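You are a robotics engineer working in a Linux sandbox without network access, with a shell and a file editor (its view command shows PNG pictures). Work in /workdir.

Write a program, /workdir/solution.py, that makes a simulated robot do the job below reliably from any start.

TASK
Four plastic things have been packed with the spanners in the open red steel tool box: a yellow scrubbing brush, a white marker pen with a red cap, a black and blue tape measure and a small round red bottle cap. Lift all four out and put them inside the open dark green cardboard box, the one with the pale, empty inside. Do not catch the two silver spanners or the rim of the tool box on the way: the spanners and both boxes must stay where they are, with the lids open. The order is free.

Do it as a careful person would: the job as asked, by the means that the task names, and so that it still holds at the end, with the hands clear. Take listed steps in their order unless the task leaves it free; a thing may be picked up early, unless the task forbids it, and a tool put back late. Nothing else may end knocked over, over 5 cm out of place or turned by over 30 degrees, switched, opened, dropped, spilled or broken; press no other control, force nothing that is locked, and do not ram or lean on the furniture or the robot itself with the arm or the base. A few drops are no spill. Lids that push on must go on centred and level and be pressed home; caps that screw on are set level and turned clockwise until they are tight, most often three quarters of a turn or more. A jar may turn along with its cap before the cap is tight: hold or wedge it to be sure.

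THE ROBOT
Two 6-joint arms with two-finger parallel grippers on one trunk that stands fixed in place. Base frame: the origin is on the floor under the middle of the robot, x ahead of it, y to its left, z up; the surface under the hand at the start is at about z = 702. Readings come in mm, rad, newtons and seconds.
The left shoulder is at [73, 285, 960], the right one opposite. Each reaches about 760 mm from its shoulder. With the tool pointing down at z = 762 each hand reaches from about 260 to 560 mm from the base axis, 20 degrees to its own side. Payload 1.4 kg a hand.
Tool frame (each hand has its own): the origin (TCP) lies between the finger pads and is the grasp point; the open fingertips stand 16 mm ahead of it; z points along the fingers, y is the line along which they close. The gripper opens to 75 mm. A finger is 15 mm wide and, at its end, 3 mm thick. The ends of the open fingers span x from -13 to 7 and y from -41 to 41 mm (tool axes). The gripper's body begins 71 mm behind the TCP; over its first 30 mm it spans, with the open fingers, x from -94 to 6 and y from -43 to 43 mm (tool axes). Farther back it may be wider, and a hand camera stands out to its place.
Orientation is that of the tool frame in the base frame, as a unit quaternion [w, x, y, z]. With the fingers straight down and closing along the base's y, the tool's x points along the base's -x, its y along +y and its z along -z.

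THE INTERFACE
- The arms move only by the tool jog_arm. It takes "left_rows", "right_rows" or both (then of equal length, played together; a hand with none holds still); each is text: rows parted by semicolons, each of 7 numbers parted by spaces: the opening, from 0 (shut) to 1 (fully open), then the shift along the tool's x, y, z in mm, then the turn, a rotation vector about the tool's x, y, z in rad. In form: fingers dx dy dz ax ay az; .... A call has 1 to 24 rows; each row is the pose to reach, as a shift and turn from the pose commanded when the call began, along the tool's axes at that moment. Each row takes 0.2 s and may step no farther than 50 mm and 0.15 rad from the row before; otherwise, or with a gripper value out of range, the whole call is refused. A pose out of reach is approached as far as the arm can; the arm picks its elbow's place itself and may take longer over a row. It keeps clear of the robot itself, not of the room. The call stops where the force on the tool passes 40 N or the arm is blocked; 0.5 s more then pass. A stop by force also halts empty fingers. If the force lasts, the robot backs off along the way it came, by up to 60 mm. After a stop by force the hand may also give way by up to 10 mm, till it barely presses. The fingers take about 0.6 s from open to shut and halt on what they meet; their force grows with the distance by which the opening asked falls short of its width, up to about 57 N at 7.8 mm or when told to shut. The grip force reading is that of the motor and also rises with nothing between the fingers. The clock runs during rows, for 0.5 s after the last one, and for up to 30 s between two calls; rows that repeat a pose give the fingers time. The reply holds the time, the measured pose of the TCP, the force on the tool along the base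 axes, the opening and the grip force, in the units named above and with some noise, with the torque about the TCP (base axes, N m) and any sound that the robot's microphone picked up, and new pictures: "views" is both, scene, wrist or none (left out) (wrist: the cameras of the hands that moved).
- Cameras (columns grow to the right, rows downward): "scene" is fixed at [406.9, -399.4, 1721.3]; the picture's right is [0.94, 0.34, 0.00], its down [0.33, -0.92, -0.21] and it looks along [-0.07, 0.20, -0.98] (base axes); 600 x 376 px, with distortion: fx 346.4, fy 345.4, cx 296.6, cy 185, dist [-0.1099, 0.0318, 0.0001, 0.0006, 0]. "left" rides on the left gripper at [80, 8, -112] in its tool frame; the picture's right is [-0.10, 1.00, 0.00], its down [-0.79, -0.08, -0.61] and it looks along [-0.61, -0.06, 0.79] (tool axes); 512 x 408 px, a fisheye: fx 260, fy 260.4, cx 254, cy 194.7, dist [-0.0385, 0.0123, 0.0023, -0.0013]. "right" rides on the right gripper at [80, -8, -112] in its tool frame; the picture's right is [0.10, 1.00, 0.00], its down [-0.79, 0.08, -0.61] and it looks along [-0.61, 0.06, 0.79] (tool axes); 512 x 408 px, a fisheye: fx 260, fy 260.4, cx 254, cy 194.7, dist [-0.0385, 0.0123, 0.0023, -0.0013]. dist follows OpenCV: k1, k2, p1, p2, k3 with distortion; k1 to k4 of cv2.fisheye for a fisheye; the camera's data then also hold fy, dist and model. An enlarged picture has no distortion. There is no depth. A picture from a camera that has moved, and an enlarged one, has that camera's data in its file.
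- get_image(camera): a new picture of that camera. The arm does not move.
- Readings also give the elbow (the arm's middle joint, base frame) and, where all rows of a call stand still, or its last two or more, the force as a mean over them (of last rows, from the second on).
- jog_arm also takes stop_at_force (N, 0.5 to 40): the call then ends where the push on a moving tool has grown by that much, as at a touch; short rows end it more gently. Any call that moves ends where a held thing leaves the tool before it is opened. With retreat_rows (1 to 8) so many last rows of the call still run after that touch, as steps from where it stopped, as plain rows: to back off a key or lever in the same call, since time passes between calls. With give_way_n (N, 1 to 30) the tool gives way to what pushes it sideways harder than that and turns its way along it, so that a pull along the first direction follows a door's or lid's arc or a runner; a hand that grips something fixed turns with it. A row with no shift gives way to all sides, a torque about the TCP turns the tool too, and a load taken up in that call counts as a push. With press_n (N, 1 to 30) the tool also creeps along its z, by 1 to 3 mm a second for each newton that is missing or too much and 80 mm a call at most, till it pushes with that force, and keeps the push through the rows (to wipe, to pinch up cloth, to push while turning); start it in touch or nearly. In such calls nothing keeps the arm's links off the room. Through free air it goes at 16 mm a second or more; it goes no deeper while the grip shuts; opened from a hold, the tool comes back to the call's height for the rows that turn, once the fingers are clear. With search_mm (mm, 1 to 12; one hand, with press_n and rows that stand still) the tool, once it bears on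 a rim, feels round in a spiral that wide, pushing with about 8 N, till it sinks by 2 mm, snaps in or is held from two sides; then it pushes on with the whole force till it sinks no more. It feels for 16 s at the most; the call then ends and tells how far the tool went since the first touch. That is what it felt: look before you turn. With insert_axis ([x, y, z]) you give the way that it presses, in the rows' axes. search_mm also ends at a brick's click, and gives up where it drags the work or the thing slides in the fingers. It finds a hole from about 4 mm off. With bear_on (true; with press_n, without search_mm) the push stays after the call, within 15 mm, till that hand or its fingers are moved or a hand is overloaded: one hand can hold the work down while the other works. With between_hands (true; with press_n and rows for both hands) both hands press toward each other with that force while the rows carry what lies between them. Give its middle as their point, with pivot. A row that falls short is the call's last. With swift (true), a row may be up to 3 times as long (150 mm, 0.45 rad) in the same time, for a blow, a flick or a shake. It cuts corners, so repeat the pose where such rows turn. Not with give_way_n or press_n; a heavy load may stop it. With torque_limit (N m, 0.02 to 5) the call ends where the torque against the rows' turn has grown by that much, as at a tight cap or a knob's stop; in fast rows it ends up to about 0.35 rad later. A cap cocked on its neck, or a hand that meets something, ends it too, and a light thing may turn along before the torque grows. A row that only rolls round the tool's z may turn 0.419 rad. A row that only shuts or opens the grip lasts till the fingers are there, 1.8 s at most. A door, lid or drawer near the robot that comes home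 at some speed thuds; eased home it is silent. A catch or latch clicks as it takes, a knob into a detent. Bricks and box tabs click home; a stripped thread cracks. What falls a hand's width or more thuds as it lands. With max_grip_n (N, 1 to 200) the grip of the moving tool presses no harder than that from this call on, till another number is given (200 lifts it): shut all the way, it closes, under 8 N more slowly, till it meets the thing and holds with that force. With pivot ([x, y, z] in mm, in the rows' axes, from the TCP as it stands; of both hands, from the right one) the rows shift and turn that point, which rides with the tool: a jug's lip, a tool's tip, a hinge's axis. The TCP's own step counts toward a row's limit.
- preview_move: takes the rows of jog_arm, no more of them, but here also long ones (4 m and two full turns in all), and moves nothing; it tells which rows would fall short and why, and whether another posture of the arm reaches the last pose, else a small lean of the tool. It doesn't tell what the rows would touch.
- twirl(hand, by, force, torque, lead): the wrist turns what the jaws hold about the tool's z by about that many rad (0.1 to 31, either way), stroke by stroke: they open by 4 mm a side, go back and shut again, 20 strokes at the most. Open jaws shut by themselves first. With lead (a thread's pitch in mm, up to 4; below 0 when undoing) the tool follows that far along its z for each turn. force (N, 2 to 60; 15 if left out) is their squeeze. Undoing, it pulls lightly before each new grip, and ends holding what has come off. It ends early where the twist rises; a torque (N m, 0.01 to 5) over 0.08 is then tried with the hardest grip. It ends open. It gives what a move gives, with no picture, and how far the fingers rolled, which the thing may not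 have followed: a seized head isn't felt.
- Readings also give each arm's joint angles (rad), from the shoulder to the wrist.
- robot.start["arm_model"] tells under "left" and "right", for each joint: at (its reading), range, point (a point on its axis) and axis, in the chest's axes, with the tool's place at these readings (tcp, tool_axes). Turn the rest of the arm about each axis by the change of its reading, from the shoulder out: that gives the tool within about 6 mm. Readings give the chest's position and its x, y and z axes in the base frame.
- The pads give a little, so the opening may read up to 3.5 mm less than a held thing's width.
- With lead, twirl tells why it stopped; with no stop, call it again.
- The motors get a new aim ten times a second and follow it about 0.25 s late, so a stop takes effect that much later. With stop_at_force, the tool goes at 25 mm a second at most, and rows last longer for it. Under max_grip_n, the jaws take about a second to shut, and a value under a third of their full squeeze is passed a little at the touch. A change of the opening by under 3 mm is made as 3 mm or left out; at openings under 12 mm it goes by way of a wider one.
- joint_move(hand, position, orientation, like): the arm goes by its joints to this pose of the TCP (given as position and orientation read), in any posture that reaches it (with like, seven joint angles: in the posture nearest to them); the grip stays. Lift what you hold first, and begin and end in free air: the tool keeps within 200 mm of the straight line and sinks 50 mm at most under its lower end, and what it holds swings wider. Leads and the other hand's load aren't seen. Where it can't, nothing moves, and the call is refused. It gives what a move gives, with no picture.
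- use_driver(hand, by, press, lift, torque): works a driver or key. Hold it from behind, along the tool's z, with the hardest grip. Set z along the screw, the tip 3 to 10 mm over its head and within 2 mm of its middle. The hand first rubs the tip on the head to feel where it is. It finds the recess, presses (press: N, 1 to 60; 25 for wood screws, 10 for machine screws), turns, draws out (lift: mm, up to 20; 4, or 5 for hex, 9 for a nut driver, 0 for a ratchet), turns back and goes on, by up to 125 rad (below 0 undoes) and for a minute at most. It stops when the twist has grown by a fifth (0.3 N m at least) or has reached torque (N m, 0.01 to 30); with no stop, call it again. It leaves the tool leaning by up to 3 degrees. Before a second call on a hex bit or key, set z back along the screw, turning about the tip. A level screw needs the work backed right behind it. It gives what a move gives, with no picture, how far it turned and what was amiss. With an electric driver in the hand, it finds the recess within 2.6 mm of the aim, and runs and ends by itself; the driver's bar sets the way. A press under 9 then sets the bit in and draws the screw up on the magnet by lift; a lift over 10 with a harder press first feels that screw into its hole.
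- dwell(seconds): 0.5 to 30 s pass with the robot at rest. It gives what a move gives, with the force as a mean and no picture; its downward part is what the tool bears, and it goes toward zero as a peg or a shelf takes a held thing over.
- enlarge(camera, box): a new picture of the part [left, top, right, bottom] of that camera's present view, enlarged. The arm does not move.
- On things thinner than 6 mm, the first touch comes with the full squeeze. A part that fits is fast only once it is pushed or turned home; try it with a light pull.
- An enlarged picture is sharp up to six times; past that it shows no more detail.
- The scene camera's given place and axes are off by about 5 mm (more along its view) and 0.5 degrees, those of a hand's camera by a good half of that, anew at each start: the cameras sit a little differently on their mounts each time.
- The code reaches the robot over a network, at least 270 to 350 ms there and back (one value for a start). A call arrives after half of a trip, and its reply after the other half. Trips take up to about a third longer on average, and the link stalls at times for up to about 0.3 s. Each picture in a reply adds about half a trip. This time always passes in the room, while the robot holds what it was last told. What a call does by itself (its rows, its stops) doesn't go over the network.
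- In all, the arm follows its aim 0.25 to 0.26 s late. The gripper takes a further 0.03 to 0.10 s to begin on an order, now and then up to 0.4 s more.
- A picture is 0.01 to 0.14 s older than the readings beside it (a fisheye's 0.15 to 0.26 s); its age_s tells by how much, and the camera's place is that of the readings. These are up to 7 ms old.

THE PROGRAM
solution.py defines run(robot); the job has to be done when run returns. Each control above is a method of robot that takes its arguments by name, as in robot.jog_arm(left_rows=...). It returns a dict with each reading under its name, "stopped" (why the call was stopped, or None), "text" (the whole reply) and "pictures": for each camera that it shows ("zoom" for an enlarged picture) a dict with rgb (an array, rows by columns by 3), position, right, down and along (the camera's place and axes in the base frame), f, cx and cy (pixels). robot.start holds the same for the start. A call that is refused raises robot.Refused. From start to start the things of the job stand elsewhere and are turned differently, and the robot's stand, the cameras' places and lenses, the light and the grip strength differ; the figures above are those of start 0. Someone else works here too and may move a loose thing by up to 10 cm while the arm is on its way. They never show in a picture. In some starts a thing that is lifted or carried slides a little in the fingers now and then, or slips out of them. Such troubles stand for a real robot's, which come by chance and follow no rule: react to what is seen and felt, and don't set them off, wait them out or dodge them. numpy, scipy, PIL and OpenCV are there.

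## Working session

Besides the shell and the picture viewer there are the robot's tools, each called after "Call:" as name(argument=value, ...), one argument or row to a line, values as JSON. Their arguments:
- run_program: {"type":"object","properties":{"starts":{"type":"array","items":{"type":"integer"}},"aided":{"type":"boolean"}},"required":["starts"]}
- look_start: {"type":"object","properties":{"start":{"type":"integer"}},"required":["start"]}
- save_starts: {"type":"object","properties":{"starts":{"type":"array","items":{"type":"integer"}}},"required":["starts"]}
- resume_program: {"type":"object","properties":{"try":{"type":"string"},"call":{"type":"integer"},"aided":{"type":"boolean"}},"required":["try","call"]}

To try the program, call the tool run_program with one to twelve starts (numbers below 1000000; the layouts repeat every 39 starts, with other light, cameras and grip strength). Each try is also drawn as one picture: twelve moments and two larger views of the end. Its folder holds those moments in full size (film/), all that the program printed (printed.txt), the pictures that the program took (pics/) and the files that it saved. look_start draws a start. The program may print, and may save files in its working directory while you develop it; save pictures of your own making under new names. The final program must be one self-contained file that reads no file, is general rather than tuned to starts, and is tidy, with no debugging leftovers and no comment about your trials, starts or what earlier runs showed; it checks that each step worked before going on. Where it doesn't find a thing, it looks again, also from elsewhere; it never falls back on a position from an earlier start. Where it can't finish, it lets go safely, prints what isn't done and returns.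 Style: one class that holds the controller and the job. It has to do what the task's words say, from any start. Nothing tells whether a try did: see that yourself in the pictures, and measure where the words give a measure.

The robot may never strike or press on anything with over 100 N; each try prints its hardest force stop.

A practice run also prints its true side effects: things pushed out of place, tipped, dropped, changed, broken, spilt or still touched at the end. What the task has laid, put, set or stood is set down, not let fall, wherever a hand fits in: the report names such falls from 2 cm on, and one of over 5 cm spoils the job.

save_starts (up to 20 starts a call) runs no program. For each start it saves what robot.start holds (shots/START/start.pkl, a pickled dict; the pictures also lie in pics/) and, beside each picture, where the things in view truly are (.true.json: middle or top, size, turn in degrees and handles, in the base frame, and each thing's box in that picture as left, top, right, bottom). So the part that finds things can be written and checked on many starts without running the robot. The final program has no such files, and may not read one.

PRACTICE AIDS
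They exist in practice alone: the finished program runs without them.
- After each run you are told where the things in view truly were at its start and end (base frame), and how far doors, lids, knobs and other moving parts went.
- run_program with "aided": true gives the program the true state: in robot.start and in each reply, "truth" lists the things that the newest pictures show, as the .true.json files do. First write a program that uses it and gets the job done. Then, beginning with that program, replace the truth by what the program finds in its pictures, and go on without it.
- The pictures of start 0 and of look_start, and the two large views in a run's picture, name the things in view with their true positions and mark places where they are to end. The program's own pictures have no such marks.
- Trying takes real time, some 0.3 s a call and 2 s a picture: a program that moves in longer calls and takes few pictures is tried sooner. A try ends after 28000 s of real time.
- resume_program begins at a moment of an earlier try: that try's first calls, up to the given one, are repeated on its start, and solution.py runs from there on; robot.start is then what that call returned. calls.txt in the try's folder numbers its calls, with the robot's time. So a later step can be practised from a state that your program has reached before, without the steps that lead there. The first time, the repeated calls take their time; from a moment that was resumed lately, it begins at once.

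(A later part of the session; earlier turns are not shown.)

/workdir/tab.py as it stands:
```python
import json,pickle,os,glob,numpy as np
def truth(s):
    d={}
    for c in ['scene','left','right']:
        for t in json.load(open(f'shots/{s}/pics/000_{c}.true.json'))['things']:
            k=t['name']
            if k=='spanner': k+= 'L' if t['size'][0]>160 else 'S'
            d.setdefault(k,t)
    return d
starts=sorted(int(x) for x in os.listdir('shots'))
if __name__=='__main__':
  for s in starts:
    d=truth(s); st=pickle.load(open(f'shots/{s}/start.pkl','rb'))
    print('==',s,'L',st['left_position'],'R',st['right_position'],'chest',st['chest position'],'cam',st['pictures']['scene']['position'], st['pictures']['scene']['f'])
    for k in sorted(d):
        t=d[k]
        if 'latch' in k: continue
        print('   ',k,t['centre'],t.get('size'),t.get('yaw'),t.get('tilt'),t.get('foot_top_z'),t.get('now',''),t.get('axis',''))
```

View /workdir/v/scene0.png

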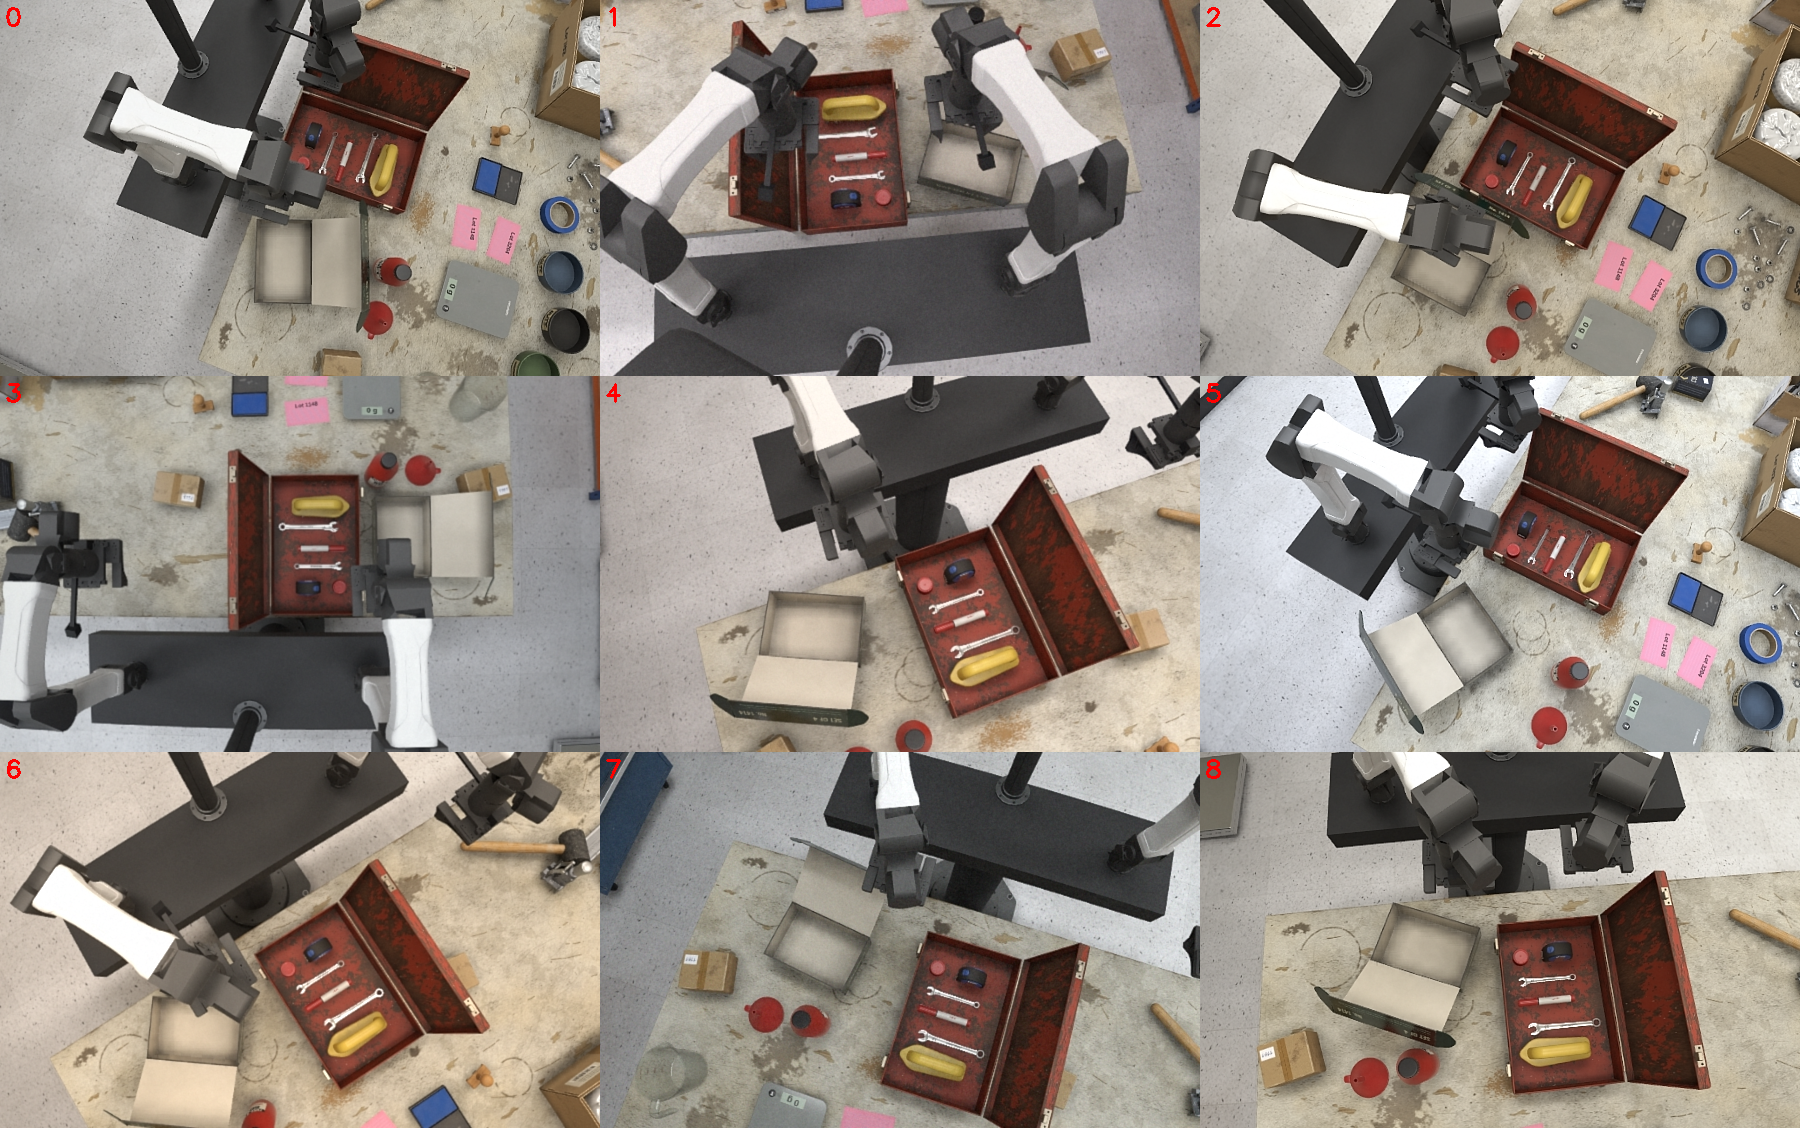

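```bash
cd /workdir; python3 -c "
from tab import *
for s in starts:
    d=truth(s); st=pickle.load(open(f'shots/{s}/start.pkl','rb'))
    tb=d['red tool box']; g=d.get('green brake pad box'); gl=d.get('green brake pad box lid')
    c=np.array(tb['centre'])
    rel=[tuple((np.array(d[k]['centre'])-c)[:2].astype(int).tolist())+(int(d[k]['yaw']),) if k in d else None for k in ['lid','tape measure','marker pen','scrubbing brush']]
    print(s,'tb',c[:2],tb['yaw'],'g',g and (g['centre'],g['yaw'],g['tilt']),gl and (gl['centre'],gl['now']),'L',np.round(st['left_position']).astype(int),'R',np.round(st['right_position']).astype(int), 'same' if all(r is not None and abs(r[0]-q[0])<3 and abs(r[1]-q[1])<3 and r[2]==-90 for r,q in zip(rel,[(-120,-70),(-121,20),(-10,-20),(110,-17)])) else rel)
"
```

```text
0 tb [450. -62.] 0.0 g ([373.0, -418.0, 737.0], -71.0, 0) ([526.0, -368.0, 840.0], 150.0) L [273  20 966] R [ 267 -289  989] same
1 tb [402.  20.] 0.0 g ([344.0, -266.0, 737.0], -111.0, 0) ([494.0, -326.0, 840.0], 150.0) L [314 113 964] R [ 334 -210  964] same
2 tb [502.  20.] 0.0 g ([380.0, -330.0, 737.0], 1.0, 0) ([377.0, -169.0, 840.0], 150.0) L [ 263   74 1019] R [ 335 -208  964] same
3 tb [ 400. -170.] 0.0 g ([421.0, -413.0, 737.0], -180.0, 0) ([420.0, -574.0, 840.0], 150.0) L [306 300 997] R [ 252 -302  997] same
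4 tb [500. -78.] 0.0 g ([399.0, -429.0, 737.0], -113.0, 0) ([546.0, -495.0, 840.0], 150.0) L [307 382 971] R [ 283 -278  998] same
5 tb [541. -30.] 0.0 g ([420.0, -379.0, 737.0], 153.0, 0) ([346.0, -522.0, 840.0], 150.0) L [264  65 965] R [ 301 -257  964] same
6 tb [498.  20.] 0.0 g ([386.0, -321.0, 737.0], -127.0, 0) ([515.0, -419.0, 840.0], 150.0) L [282 431 963] R [ 290 -165 1002] same
7 tb [543.  20.] 0.0 g ([470.0, -353.0, 737.0], 82.0, 0) ([310.0, -330.0, 840.0], 150.0) L [ 284  432 1017] R [ 280 -184  964] same
8 tb [587.  70.] 0.0 g ([427.0, -223.0, 737.0], -112.0, 0) ([576.0, -286.0, 840.0], 150.0) L [303 141 964] R [ 311 -116  965] same
9 tb [500. -79.] 0.0 g ([1357.0, -465.0, 778.0], 57.0, 39) None L [ 266   62 1021] R [ 318 -233 1021] same
10 tb [400. -21.] 0.0 g ([383.0, -359.0, 737.0], -121.0, 0) ([521.0, -442.0, 840.0], 150.0) L [299 401 963] R [ 295 -262  965] same
11 tb [500. -26.] 0.0 g ([521.0, -347.0, 737.0], -21.0, 0) ([580.0, -197.0, 840.0], 150.0) L [268  51 989] R [ 313 -244 1008] same
12 tb [ 500. -104.] 0.0 g ([535.0, -321.0, 737.0], -178.0, 0) ([538.0, -482.0, 840.0], 150.0) L [305 386 967] R [ 361 -286  966] same
13 tb [450. -88.] 0.0 g ([316.0, -397.0, 737.0], -106.0, 0) ([471.0, -443.0, 840.0], 150.0) L [309 369 982] R [ 247 -306  964] same
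14 tb [450. -65.] 0.0 g ([385.0, -351.0, 737.0], -71.0, 0) ([538.0, -301.0, 840.0], 150.0) L [271  24 991] R [ 305 -250  995] same
15 tb [500. -16.] 0.0 g ([419.0, -390.0, 737.0], -149.0, 0) None L [265  64 964] R [ 285 -174 1018] same
17 tb [450. -55.] 0.0 g ([466.0, -320.0, 737.0], -141.0, 0) ([565.0, -447.0, 840.0], 150.0) L [273  34 968] R [ 326 -305  964] same
18 tb [510.  20.] 0.0 g ([369.0, -225.0, 737.0], 1.0, 0) ([368.0, -64.0, 840.0], 150.0) L [317 110 967] R [ 275 -188 1022] same
19 tb [500. -56.] 0.0 g ([348.0, -358.0, 737.0], -88.0, 0) ([509.0, -355.0, 840.0], 150.0) L [ 268   49 1021] R [ 322 -272 1020] same
20 tb [570. 170.] 0.0 g ([443.0, -136.0, 737.0], 111.0, 0) ([291.0, -191.0, 840.0], 150.0) L [332 215 964] R [ 264  -74 1007] same
21 tb [ 450. -130.] 0.0 g ([371.0, -413.0, 737.0], -114.0, 0) ([517.0, -481.0, 840.0], 150.0) L [305 299 965] R [ 337 -349  965] same
22 tb [387. -30.] 0.0 g ([334.0, -345.0, 737.0], -63.0, 0) ([478.0, -273.0, 840.0], 150.0) L [300 394 964] R [ 316 -235  964] same
23 tb [ 400. -128.] 0.0 g ([388.0, -477.0, 737.0], -104.0, 0) ([544.0, -516.0, 840.0], 150.0) L [318 347 964] R [ 306 -410  985] same
24 tb [549.  20.] 0.0 g ([472.0, -316.0, 737.0], 173.0, 0) ([452.0, -476.0, 840.0], 150.0) L [280 434 962] R [ 290 -165 1009] same
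25 tb [609.  70.] 0.0 g ([543.0, -314.0, 737.0], 13.0, 0) ([506.0, -157.0, 840.0], 150.0) L [ 268  453 1010] R [ 304 -140  965] same
26 tb [450. -77.] 0.0 g ([376.0, -350.0, 737.0], 18.0, 0) ([328.0, -196.0, 840.0], 150.0) L [308 382 968] R [ 332 -269  965] same
27 tb [540.  20.] 0.0 g ([472.0, -361.0, 737.0], 87.0, 0) ([311.0, -352.0, 840.0], 150.0) L [319 100 965] R [ 333 -211  996] same
28 tb [482.  20.] 0.0 g ([294.0, -215.0, 737.0], -12.0, 0) ([330.0, -58.0, 840.0], 150.0) L [ 277  437 1009] R [ 281 -180 1007] same
29 tb [445. 120.] 45.0 g ([585.0, -128.0, 737.0], 173.0, 0) ([565.0, -288.0, 840.0], 150.0) L [399 222 966] R [ 306 -130  965] [(-35, -134, -45), (-99, -71, -45), (8, -21, -45), (90, 66, -45)]
30 tb [541. -30.] 0.0 g ([439.0, -282.0, 737.0], 155.0, 0) ([370.0, -428.0, 840.0], 150.0) L [290 418 968] R [ 318 -236  990] same
31 tb [500. -64.] 0.0 g ([407.0, -402.0, 737.0], -158.0, 0) ([465.0, -553.0, 840.0], 150.0) L [394 300 966] R [ 290 -269  964] same
32 tb [510. 120.] 0.0 g ([475.0, -165.0, 737.0], 55.0, 0) ([344.0, -71.0, 840.0], 150.0) L [ 280  181 1009] R [ 256  -95 1002] same
33 tb [550. 154.] 0.0 g ([464.0, -118.0, 737.0], -10.0, 0) ([495.0, 40.0, 840.0], 150.0) L [362 214 965] R [322 -90 965] same
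34 tb [602. 270.] 0.0 g ([445.0, -73.0, 737.0], 97.0, 0) ([284.0, -90.0, 840.0], 150.0) L [ 290  266 1016] R [272   3 967] same
35 tb [450. -42.] 0.0 g ([409.0, -306.0, 737.0], -154.0, 0) ([478.0, -452.0, 840.0], 150.0) L [274  41 962] R [ 281 -180 1012] same
36 tb [500. 117.] 0.0 g ([446.0, -177.0, 737.0], 5.0, 0) ([434.0, -16.0, 840.0], 150.0) L [305 137 993] R [319 -96 965] same
37 tb [450. -86.] 0.0 g ([466.0, -417.0, 737.0], 14.0, 0) ([427.0, -260.0, 840.0], 150.0) L [308 376 964] R [ 323 -330  964] same
38 tb [500. 103.] 0.0 g ([465.0, -188.0, 737.0], 49.0, 0) ([343.0, -82.0, 840.0], 150.0) L [307 129 965] R [320 -89 965] same
55 tb [561.  20.] 0.0 g ([401.0, -233.0, 737.0], -2.0, 0) ([409.0, -72.0, 840.0], 150.0) L [ 257   96 1014] R [ 297 -152 1009] same
```

View /workdir/v/scene1.png

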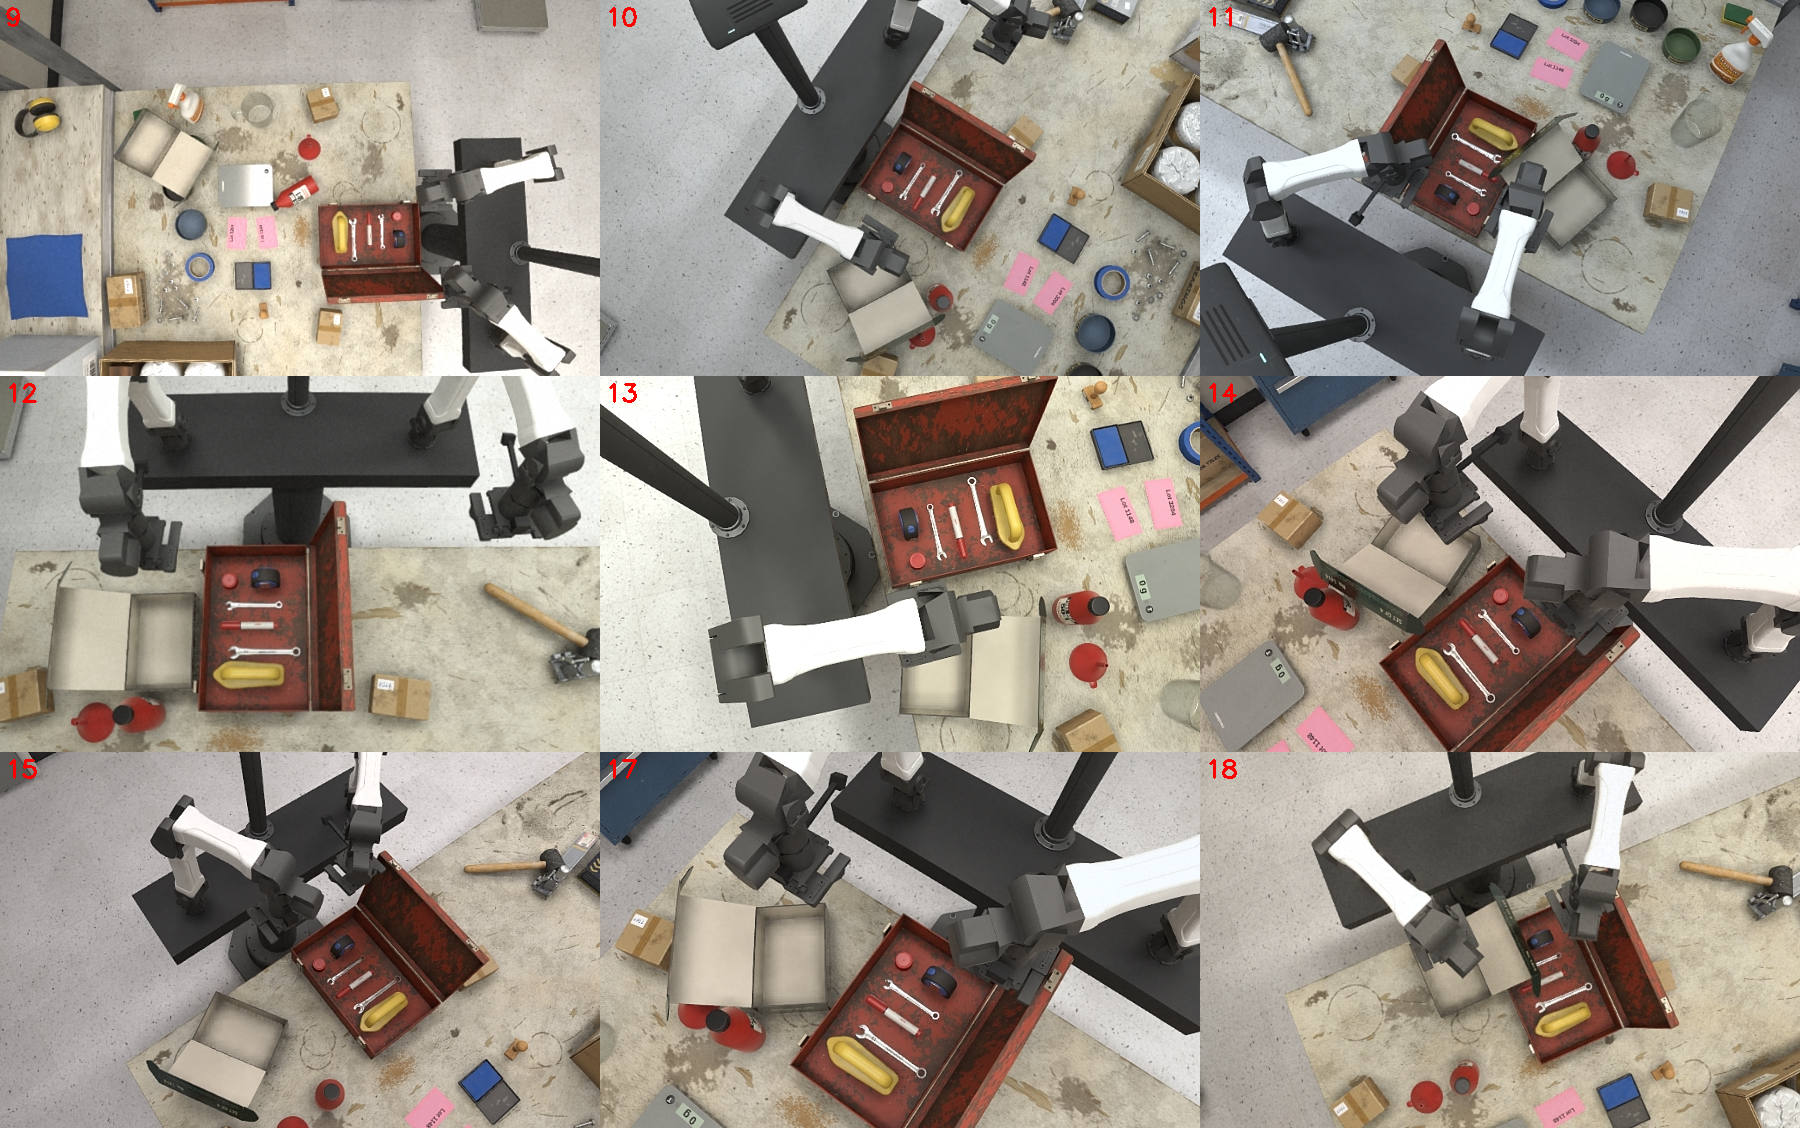

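View /workdir/v/scene2.png

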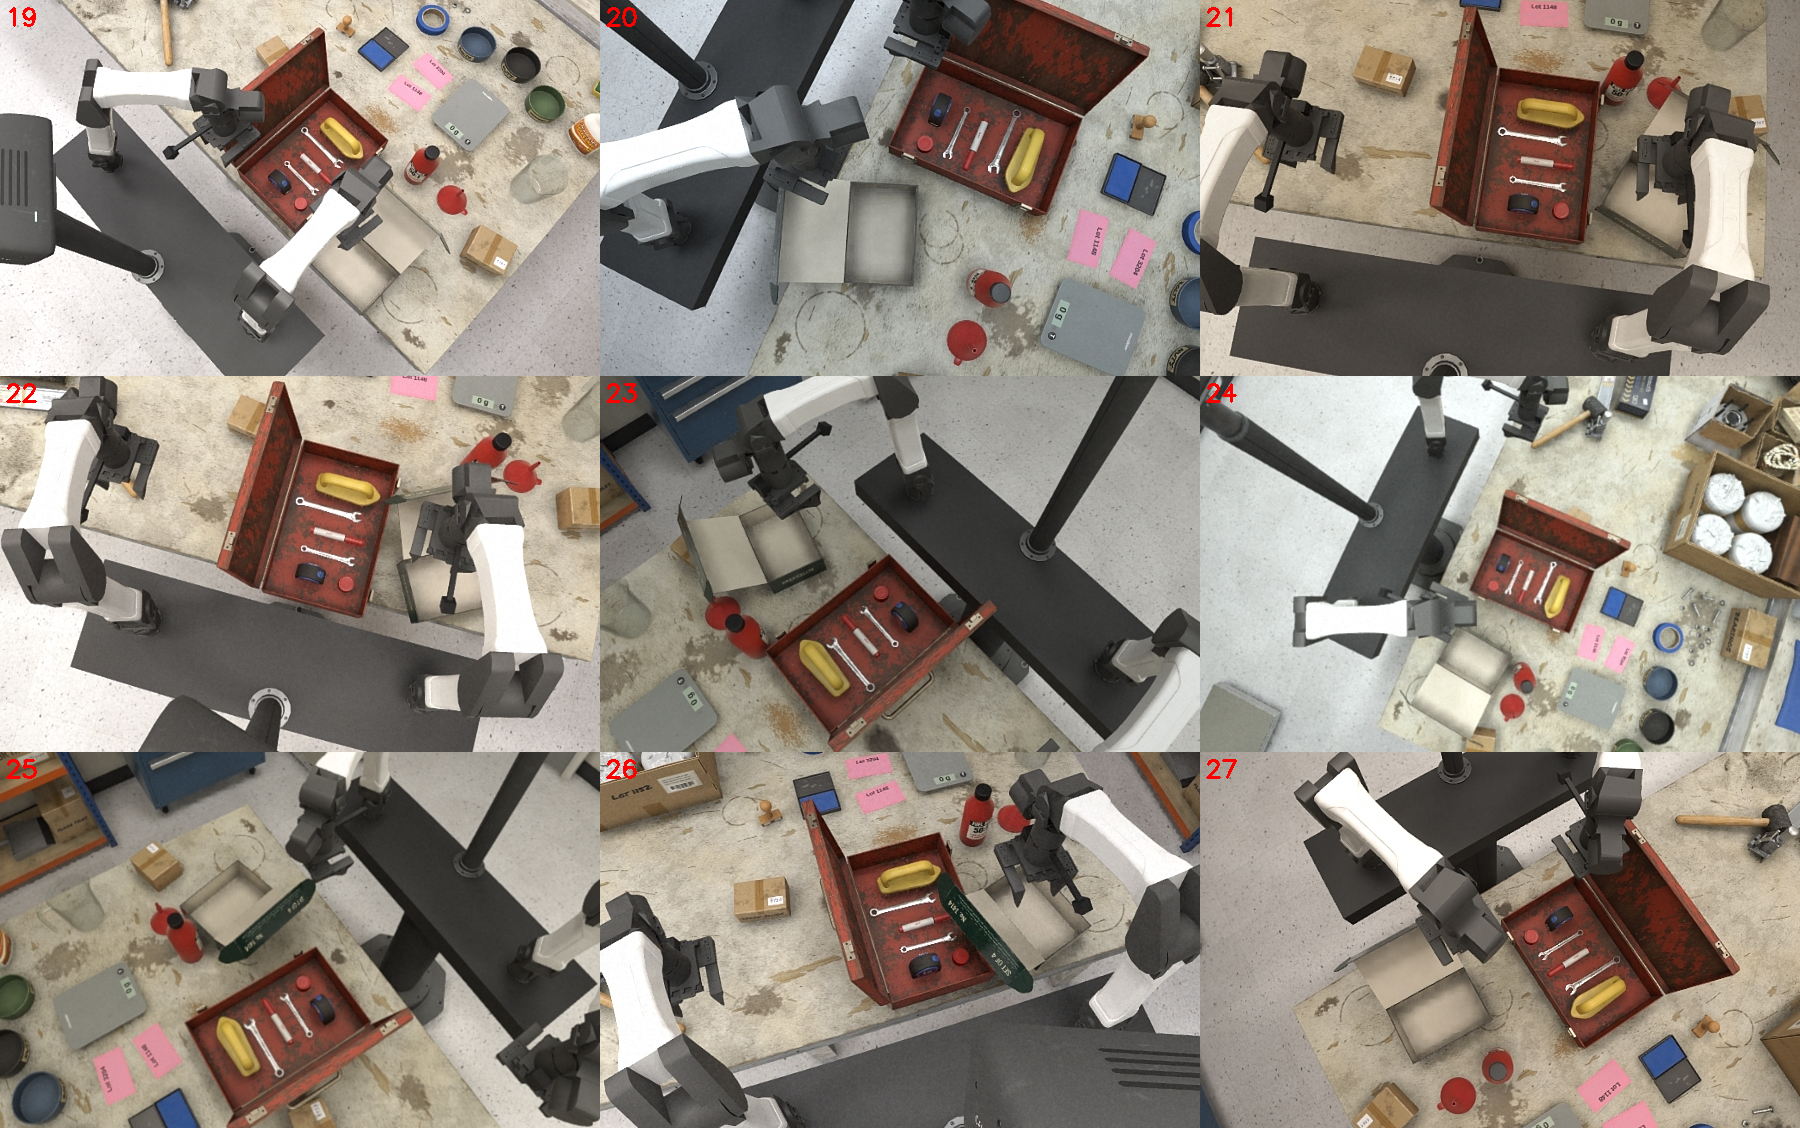

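View /workdir/v/scene3.png

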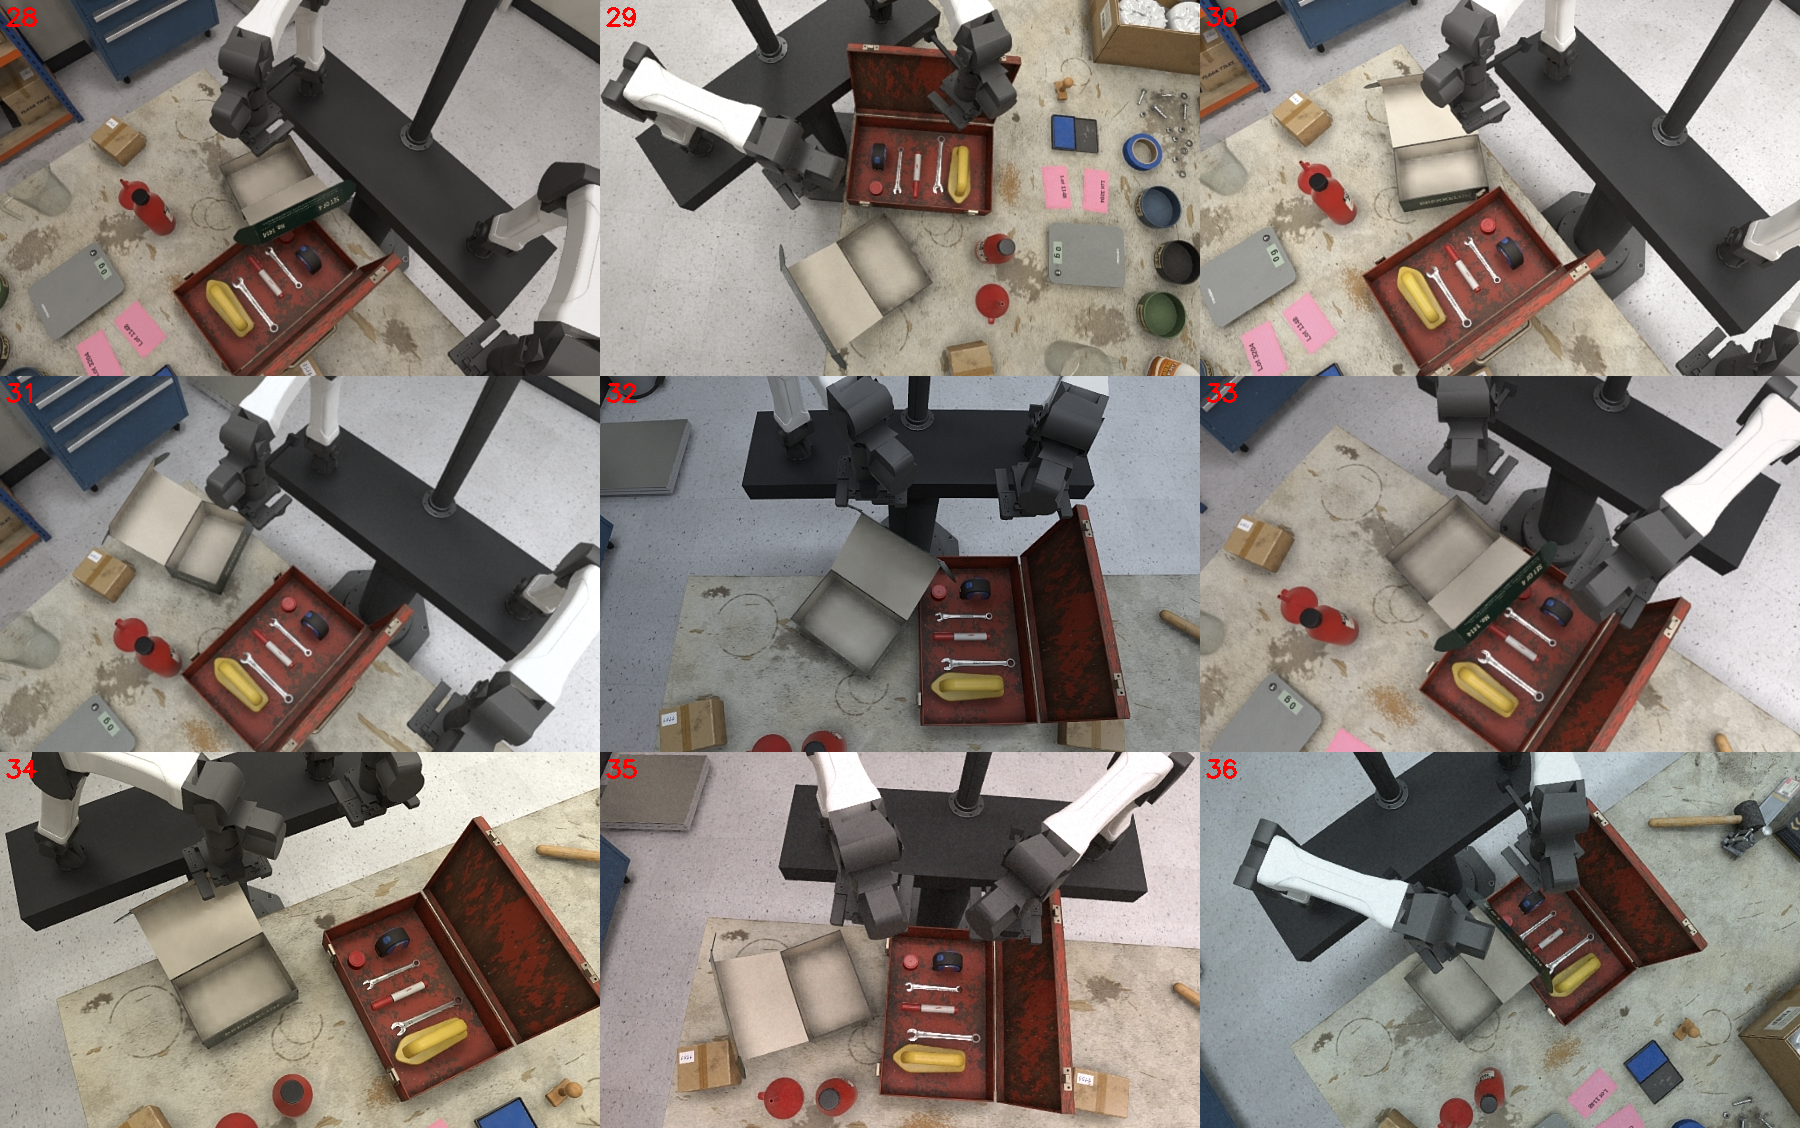

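View /workdir/v/scene4.png

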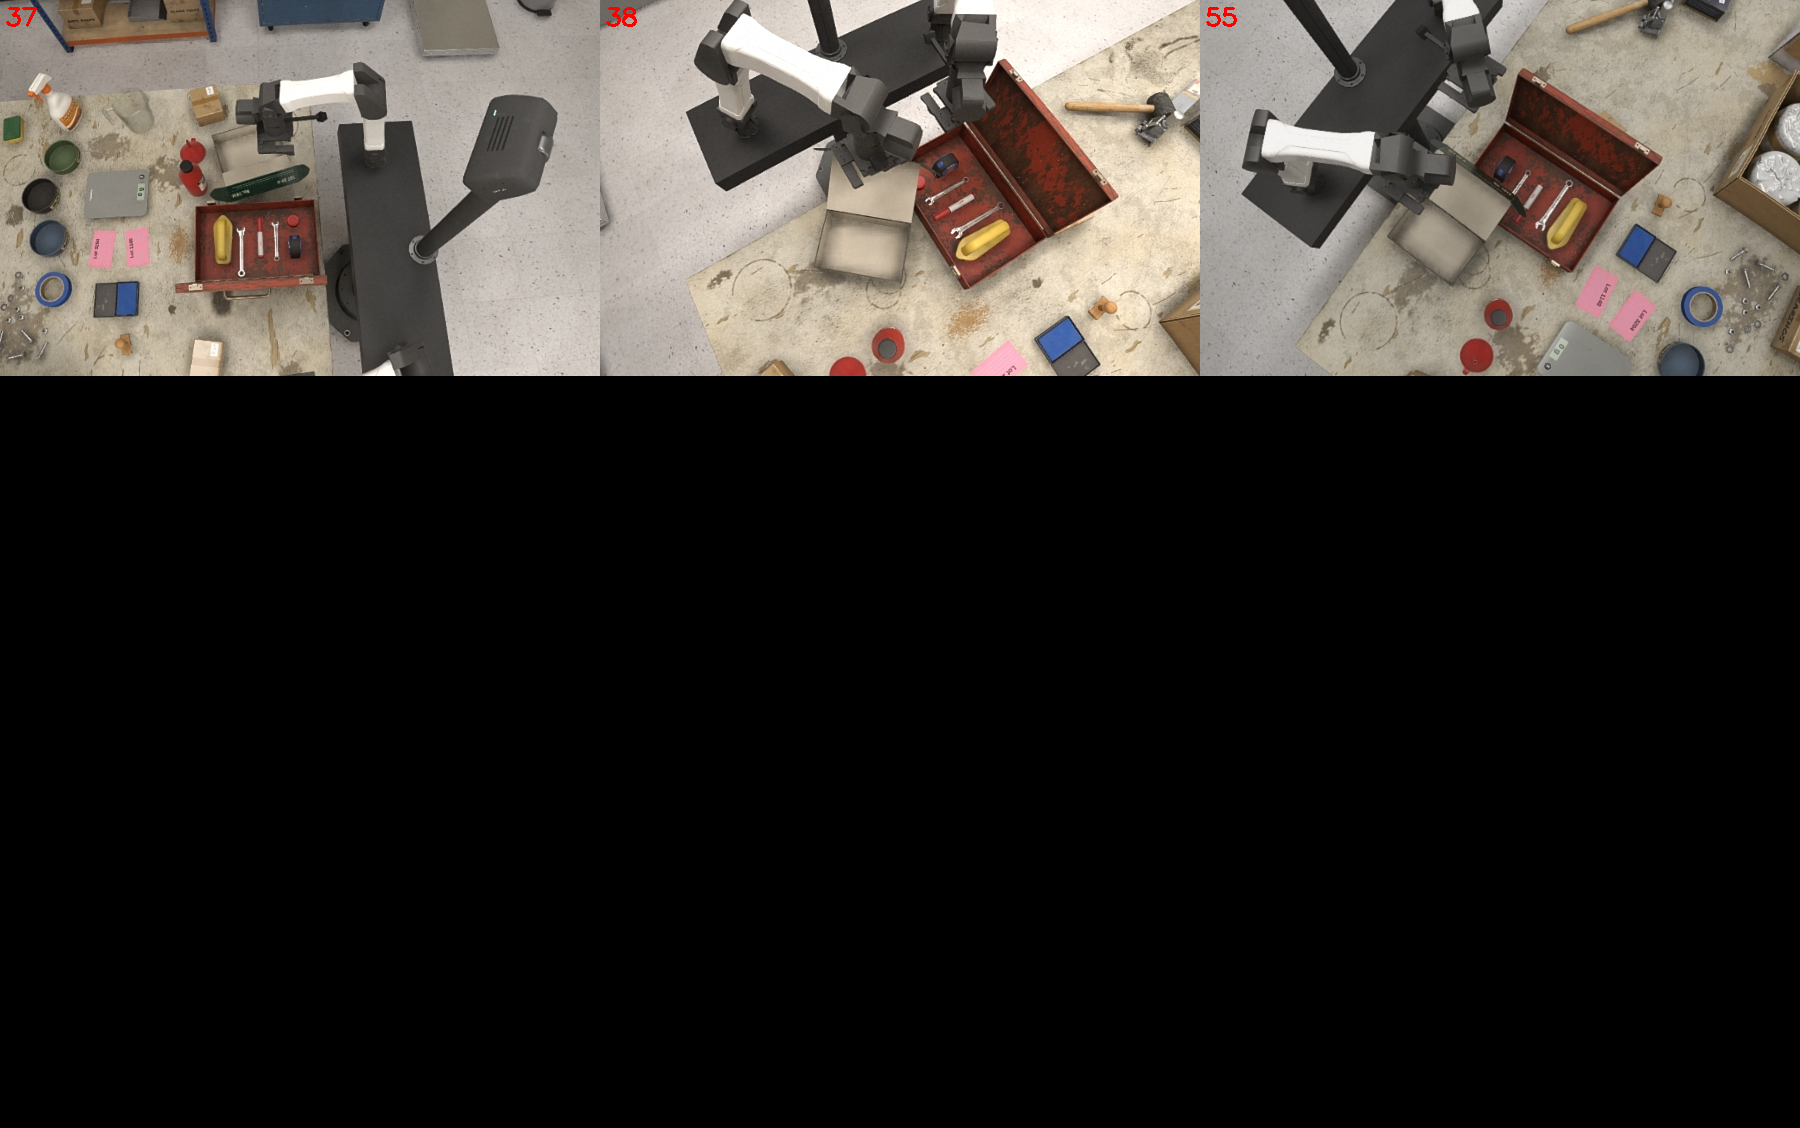

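```bash
cd /workdir; cat > kin0.py <<'E'
import pickle,numpy as np
from scipy.spatial.transform import Rotation as Rot
np.set_printoptions(precision=3,suppress=True,linewidth=150)
for s in [0,3,20]:
  st=pickle.load(open(f'shots/{s}/start.pkl','rb'))
  for h in ['left','right']:
    m=st['arm_model'][h]
    idx=[0,1,3,4,5,6]
    P=np.array(m['point'])[idx];A=np.array(m['axis'])[idx];q=np.array(m['at'])[idx]
    A/=np.linalg.norm(A,axis=1)[:,None]
    ref=np.array([0,0,np.pi/2,0,np.pi/2,0])
    R=np.eye(3);t=np.zeros(3);Ps=[];As=[]
    for i in range(6):
        Ps.append(R@P[i]+t);As.append(R@A[i])
        r=Rot.from_rotvec(A[i]*(ref[i]-q[i])).as_matrix()
        t=R@(P[i]-r@P[i])+t;R=R@r
    print(s,h);print(np.c_[np.array(Ps),np.array(As)]);print(R@m['tcp']+t, (R@np.array(m['tool_axes']).T).T.ravel())
E
python3 kin0.py | head -40; python3 -c "
import sys; print(sys.version)
import pkgutil; print(sorted(m.name for m in pkgutil.iter_modules() if 'site-packages' in str(m.module_finder)or 'dist-packages' in str(m.module_finder)))"; which gcc cc g++
```

```text
0 left
[[ 60.    300.    -40.9     0.      0.     -1.   ]
 [ 80.032 299.954   0.      0.      1.      0.   ]
 [ 80.011 299.938 263.978   0.      1.     -0.   ]
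 [325.007 299.977 323.943   0.      1.     -0.   ]
 [398.906 300.027 363.448  -0.      0.      1.   ]
 [434.21  299.946 323.972  -1.      0.     -0.   ]]
[565.231 299.973 280.027] [ 0. -0. -1. -0.  1. -0.  1. -0.  0.]
0 right
[[  60.    -300.     -40.9      0.       0.       1.   ]
 [  80.016 -299.951    0.       0.       1.       0.   ]
 [  80.046 -299.948  263.97     0.       1.      -0.   ]
 [ 324.951 -300.003  323.996    0.       1.       0.   ]
 [ 398.962 -299.994  363.518    0.      -0.      -1.   ]
 [ 434.252 -300.05   323.998    1.       0.       0.   ]]
[ 565.244 -300.012  280.065] [ 0. -0. -1. -0.  1. -0.  1.  0.  0.]
3 left
[[ 60.    300.    -40.9     0.      0.     -1.   ]
 [ 80.    300.012   0.     -0.      1.      0.   ]
 [ 79.959 300.008 263.981  -0.      1.      0.   ]
 [325.007 300.016 323.981  -0.      1.     -0.   ]
 [398.931 300.041 363.45   -0.     -0.      1.   ]
 [434.308 300.017 323.937  -1.     -0.     -0.   ]]
[565.274 300.051 280.019] [ 0.  0. -1. -0.  1.  0.  1.  0.  0.]
3 right
[[  60.    -300.     -40.9      0.       0.       1.   ]
 [  80.001 -300.018    0.       0.       1.       0.   ]
 [  79.992 -299.948  263.994    0.       1.       0.   ]
 [ 325.059 -299.961  324.021    0.       1.       0.   ]
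 [ 399.142 -300.002  363.468   -0.       0.      -1.   ]
 [ 434.359 -300.052  323.992    1.      -0.      -0.   ]]
[ 565.366 -300.     279.91 ] [-0. -0. -1.  0.  1. -0.  1. -0. -0.]
20 left
[[ 60.    300.    -40.9     0.      0.     -1.   ]
 [ 80.014 299.935  -0.      0.      1.      0.   ]
 [ 79.956 300.011 264.03    0.      1.      0.   ]
 [325.083 299.954 323.961   0.      1.     -0.   ]
 [399.054 300.014 363.434   0.     -0.      1.   ]
 [434.386 300.005 323.865  -1.      0.      0.   ]]
[565.332 299.959 279.894] [-0.  0. -1.  0.  1.  0.  1. -0. -0.]
3.13.15 (main, Aug  5 2026, 12:25:43) [GCC 15.3.0]
['OpenGL', 'PIL', 'absl', 'etils', 'fsspec', 'glfw', 'importlib_resources', 'mujoco', 'numpy', 'scipy', 'typing_extensions', 'zipp']which: no gcc in (/usr/local/sbin:/usr/local/bin:/usr/sbin:/usr/bin:/sbin:/bin)
which: no cc in (/usr/local/sbin:/usr/local/bin:/usr/sbin:/usr/bin:/sbin:/bin)
which: no g++ in (/usr/local/sbin:/usr/local/bin:/usr/sbin:/usr/bin:/sbin:/bin)
```

```bash
mkdir -p /workdir/dev; cd /workdir; cat > dev/base.py <<'E'
import pickle, time
import numpy as np, cv2
from scipy.spatial.transform import Rotation as Rot

R0 = np.array([[0., 0, 1], [0, 1, 0], [-1, 0, 0]])
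LIM = np.array([[-2.583, 3.019], [-1.535, 2.059], [0.035, 3.054], [-1.535, 1.535], [0.035, 3.106], [-2.059, 2.059]])
def rot(ax, a):
    a = np.asarray(a, float); c, s = np.cos(a), np.sin(a)
    M = np.zeros(a.shape + (3, 3)); i, j = (ax + 1) % 3, (ax + 2) % 3
    M[..., ax, ax] = 1; M[..., i, i] = c; M[..., j, j] = c; M[..., i, j] = -s; M[..., j, i] = s
    return M
def fk(hand, q):
    s = 1 if hand == 'right' else -1; q = np.asarray(q, float)
    R1 = rot(2, s * q[..., 0]); p2 = np.array([60, -300 * s, 960]) + R1 @ [20, 0, 0]
    R2 = R1 @ rot(1, q[..., 1]); p3 = p2 + R2 @ [0, 0, 264]
    R3 = R2 @ rot(1, q[..., 2] - np.pi / 2); p4 = p3 + R3 @ [245, 0, 60]
    R4 = R3 @ rot(1, q[..., 3]); w = p4 + R4 @ [74, 0, 0]
    R5 = R4 @ rot(2, -s * (q[..., 4] - np.pi / 2)); R6 = R5 @ rot(0, s * q[..., 5]) @ R0
    return w + R6 @ [44, 0, 166.3], R6, [(p2, R2), (p3, R3), (p4, R4), (w, R5)]
def ik(hand, p, R):
    s = 1 if hand == 'right' else -1
    w = p - R @ [44, 0, 166.3] - [60, -300 * s, 960]
    az = np.arctan2(w[..., 1], w[..., 0])
    M = rot(2, -az) @ R @ R0.T
    pitch = np.arctan2(-M[..., 2, 0], M[..., 0, 0]); b = np.arcsin(np.clip(M[..., 1, 0], -1, 1))
    roll = np.arctan2(-M[..., 1, 2], M[..., 1, 1])
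    r = np.hypot(w[..., 0], w[..., 1]) - 20 - 74 * np.cos(pitch); z = w[..., 2] + 74 * np.sin(pitch)
    L1, L2, off = 264, np.hypot(245, 60), np.arctan2(60, 245)
    c = (r * r + z * z - L1 ** 2 - L2 ** 2) / (2 * L1 * L2)
    e = np.arccos(np.clip(c, -1, 1))
    q2 = np.arctan2(r, z) - np.arctan2(L2 * np.sin(e), L1 + L2 * np.cos(e)); q3 = e + off
    q = np.stack([s * az, q2, q3, pitch - (q2 + q3 - np.pi / 2), np.pi / 2 - s * b, s * roll], -1)
    ok = (abs(c) < 1) & np.all((q > LIM[:, 0]) & (q < LIM[:, 1]), -1)
    return q, ok
def quat2R(q): return Rot.from_quat([q[1], q[2], q[3], q[0]]).as_matrix()
def R2quat(R): x, y, z, w = Rot.from_matrix(R).as_quat(); return [float(w), float(x), float(y), float(z)]
DOWN = np.diag([-1., 1, -1])
def down(yaw_deg, tilt_deg=0): return rot(2, np.radians(yaw_deg)) @ DOWN @ rot(1, np.radians(tilt_deg))

class Probe:
    def __init__(s, robot):
        s.r = robot; s.last = robot.start; s.log = []
        s.cmd = {h: s.pose(h) for h in ('left', 'right')}; s.open = {'left': 1., 'right': 1.}
    def pose(s, h): return np.array(s.last[h + '_position'], float), quat2R(s.last[h + '_orientation'])
    def q(s, h): return np.array(s.last[h + '_joint angles'])[[0, 1, 3, 4, 5, 6]]
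    def rec(s, tag, rep):
        if 'left_position' in rep: s.last = rep
        s.log.append((tag, rep)); return rep
    def save(s): pickle.dump([('start', s.r.start)] + s.log, open('log.pkl', 'wb'))
    def play(s, h, poses, **kw):
        for i in range(0, len(poses), 24):
            p0, Rc = s.cmd[h]; ch = poses[i:i + 24]
            rows = ';'.join(' '.join('%.4f' % v for v in [s.open[h], *(Rc.T @ (p - p0)), *Rot.from_matrix(Rc.T @ R).as_rotvec()]) for p, R in ch)
            rep = s.rec('jog', s.r.jog_arm(**{h + '_rows': rows}, **kw)); s.cmd[h] = ch[-1]
            p, R = s.pose(h)
            print('jog', h, len(ch), 't', rep['time_s'], 'err', np.round(p - ch[-1][0], 1), np.round(np.degrees(Rot.from_matrix(R @ ch[-1][1].T).as_rotvec()), 1), 'F', rep[h + '_wrist_force'], rep['stopped'])
            if rep['stopped']: print(rep['text']); break
        return rep
    def line(s, h, p, R, step=25, **kw):
        p0, Rc = s.cmd[h]; p = np.array(p, float); rv = Rot.from_matrix(Rc.T @ R).as_rotvec()
        n = int(max(np.linalg.norm(p - p0) / step, np.linalg.norm(rv) / 0.12)) + 1
        return s.play(h, [(p0 + (p - p0) * t, Rc @ Rot.from_rotvec(rv * t).as_matrix()) for t in np.linspace(0, 1, n + 1)[1:]], **kw)
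    def joints(s, h, q1, **kw):
        q0, _ = ik(h, *s.cmd[h]); q1 = np.array(q1, float); n = 2
        while True:
            P, R, _ = fk(h, q0 + np.linspace(0, 1, n + 1)[:, None] * (q1 - q0))
            if np.linalg.norm(np.diff(P, axis=0), axis=1).max() < 40 and (Rot.from_matrix(R[:-1]).inv() * Rot.from_matrix(R[1:])).magnitude().max() < 0.13: break
            n += 1
        return s.play(h, list(zip(P[1:], R[1:])), **kw)
    def goto(s, h, p, R, **kw):
        q, ok = ik(h, np.array(p, float), R); print('goto', h, p, q.round(2), ok); assert ok
        return s.joints(h, q, **kw)
    def zoom(s, tag, cam, pts, pad=10):
        pic = s.r.start['pictures'][cam]
        d = np.array(pts, float) - pic['position']; x = d @ pic['right'] / (d @ pic['along']); y = d @ pic['down'] / (d @ pic['along'])
        k = 1 + pic['dist'][0] * (x * x + y * y); u = pic['cx'] + pic['f'] * x * k; v = pic['cy'] + pic['f'] * y * k
        box = [int(max(0, u.min() - pad)), int(max(0, v.min() - pad)), int(min(600, u.max() + pad)), int(min(376, v.max() + pad))]
        rep = s.rec(tag, s.r.enlarge(camera=cam, box=box)); z = rep['pictures']['zoom']
        print(tag, box, z['rgb'].shape, z['f'], z['cx'], z['cy'])
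        return rep
def cube(c, h): return [np.array(c) + np.array([i, j, k]) * h for i in (-1, 1) for j in (-1, 1) for k in (-1, 1)]
E
cat > dev/p1.py <<'E'
def run(robot):
    P = Probe(robot)
    try:
        P.joints('right', [-1.2, -0.2, 1.75, 1.3, 1.57, 0])
        P.rec('scene', robot.get_image(camera='scene'))
        P.zoom('toolbox', 'scene', cube([400, -170, 740], [200, 130, 40]))
        P.zoom('green', 'scene', cube([421, -490, 780], [150, 170, 80]))
        P.zoom('things', 'scene', cube([480, -180, 740], [70, 90, 30]), 2)
        for roll in (0, 1.57, -1.57):
            P.joints('left', [0.5, -0.3, 1.75, 0.12, 1.57, roll])
            p, R = P.pose('left')
            P.zoom('grip', 'scene', cube(p + R @ [-20, 0, -110], 120), 0)
        P.goto('left', [420, 330, 880], down(0))
        P.joints('right', [-0.3, -0.9, 1.6, 0.9, 1.57, 0])
        P.joints('right', [0.6, -0.9, 1.8, 0.9, 0.8, 0])
        P.rec('side', robot.get_image(camera='right'))
        rep = P.rec('sidez', robot.enlarge(camera='right', box=[106, 0, 406, 240])); print(rep['text'], {k: v for k, v in rep['pictures']['zoom'].items() if k != 'rgb'})
        P.rec('lf', robot.get_image(camera='left'))
        for o in (0.66, 0.33, 0):
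            P.open['left'] = o
            rep = P.play('left', [P.cmd['left']] * 3, views='wrist'); print(rep['text'])
    finally:
        P.save()
E
cat dev/base.py dev/p1.py > solution.py
python3 - <<'E'
import sys; sys.path.insert(0,'dev')
from base import *
st=pickle.load(open('shots/0/start.pkl','rb'))
for h in ['left','right']:
    q=np.array(st[h+'_joint angles'])[[0,1,3,4,5,6]]
    p,R,_=fk(h,q);print(p,st[h+'_position'],R2quat(R),ik(h,p,R),q)
for h,q in [('right',[-1.2,-0.2,1.75,1.3,1.57,0]),('left',[0.5,-0.3,1.75,0.12,1.57,0]),('right',[-0.3,-0.9,1.6,0.9,1.57,0]),('right',[0.6,-0.9,1.8,0.9,0.8,0])]:
    p,R,_=fk(h,q);print(h,p.round(),R.round(2).T.tolist())
print(ik('left',np.array([420,330,880.]),down(0)))
E
```

```text
[273.6341973   19.40187396 966.23394211] [273.3, 19.7, 965.9] [0.004052774318353453, -5.284747088679795e-06, 0.9999878906317833, -0.0027916988004818132] (array([0.829, 0.415, 1.375, 1.342, 1.573, 0.829]), np.True_) [0.829 0.415 1.375 1.342 1.573 0.829]
[ 266.94701807 -289.57976403  989.01174609] [267.2, -289.4, 989.0] [0.001169728705802768, -4.40512055372645e-06, 0.9999933860217075, 0.003443781089145606] (array([ 0.037, -0.082,  1.868,  1.353,  1.564,  0.037]), np.True_) [ 0.037 -0.082  1.868  1.353  1.564  0.037]
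right [ 146. -522. 1041.] [[-0.35, 0.89, -0.29], [0.93, 0.36, 0.0], [0.1, -0.27, -0.96]]
left [ 427.   99. 1257.] [[0.0, -0.0, -1.0], [0.48, 0.88, 0.0], [0.88, -0.48, 0.0]]
right [ 217. -348. 1299.] [[-0.03, 0.01, -1.0], [0.29, 0.96, 0.0], [0.96, -0.29, -0.03]]
right [ 115. -122. 1237.] [[-0.19, -0.13, -0.97], [-0.97, 0.21, 0.16], [0.18, 0.97, -0.16]]
(array([-0.07412139,  0.56281143,  1.50050951,  1.07827171,  1.57079633,
       -0.07412139]), np.True_)
```

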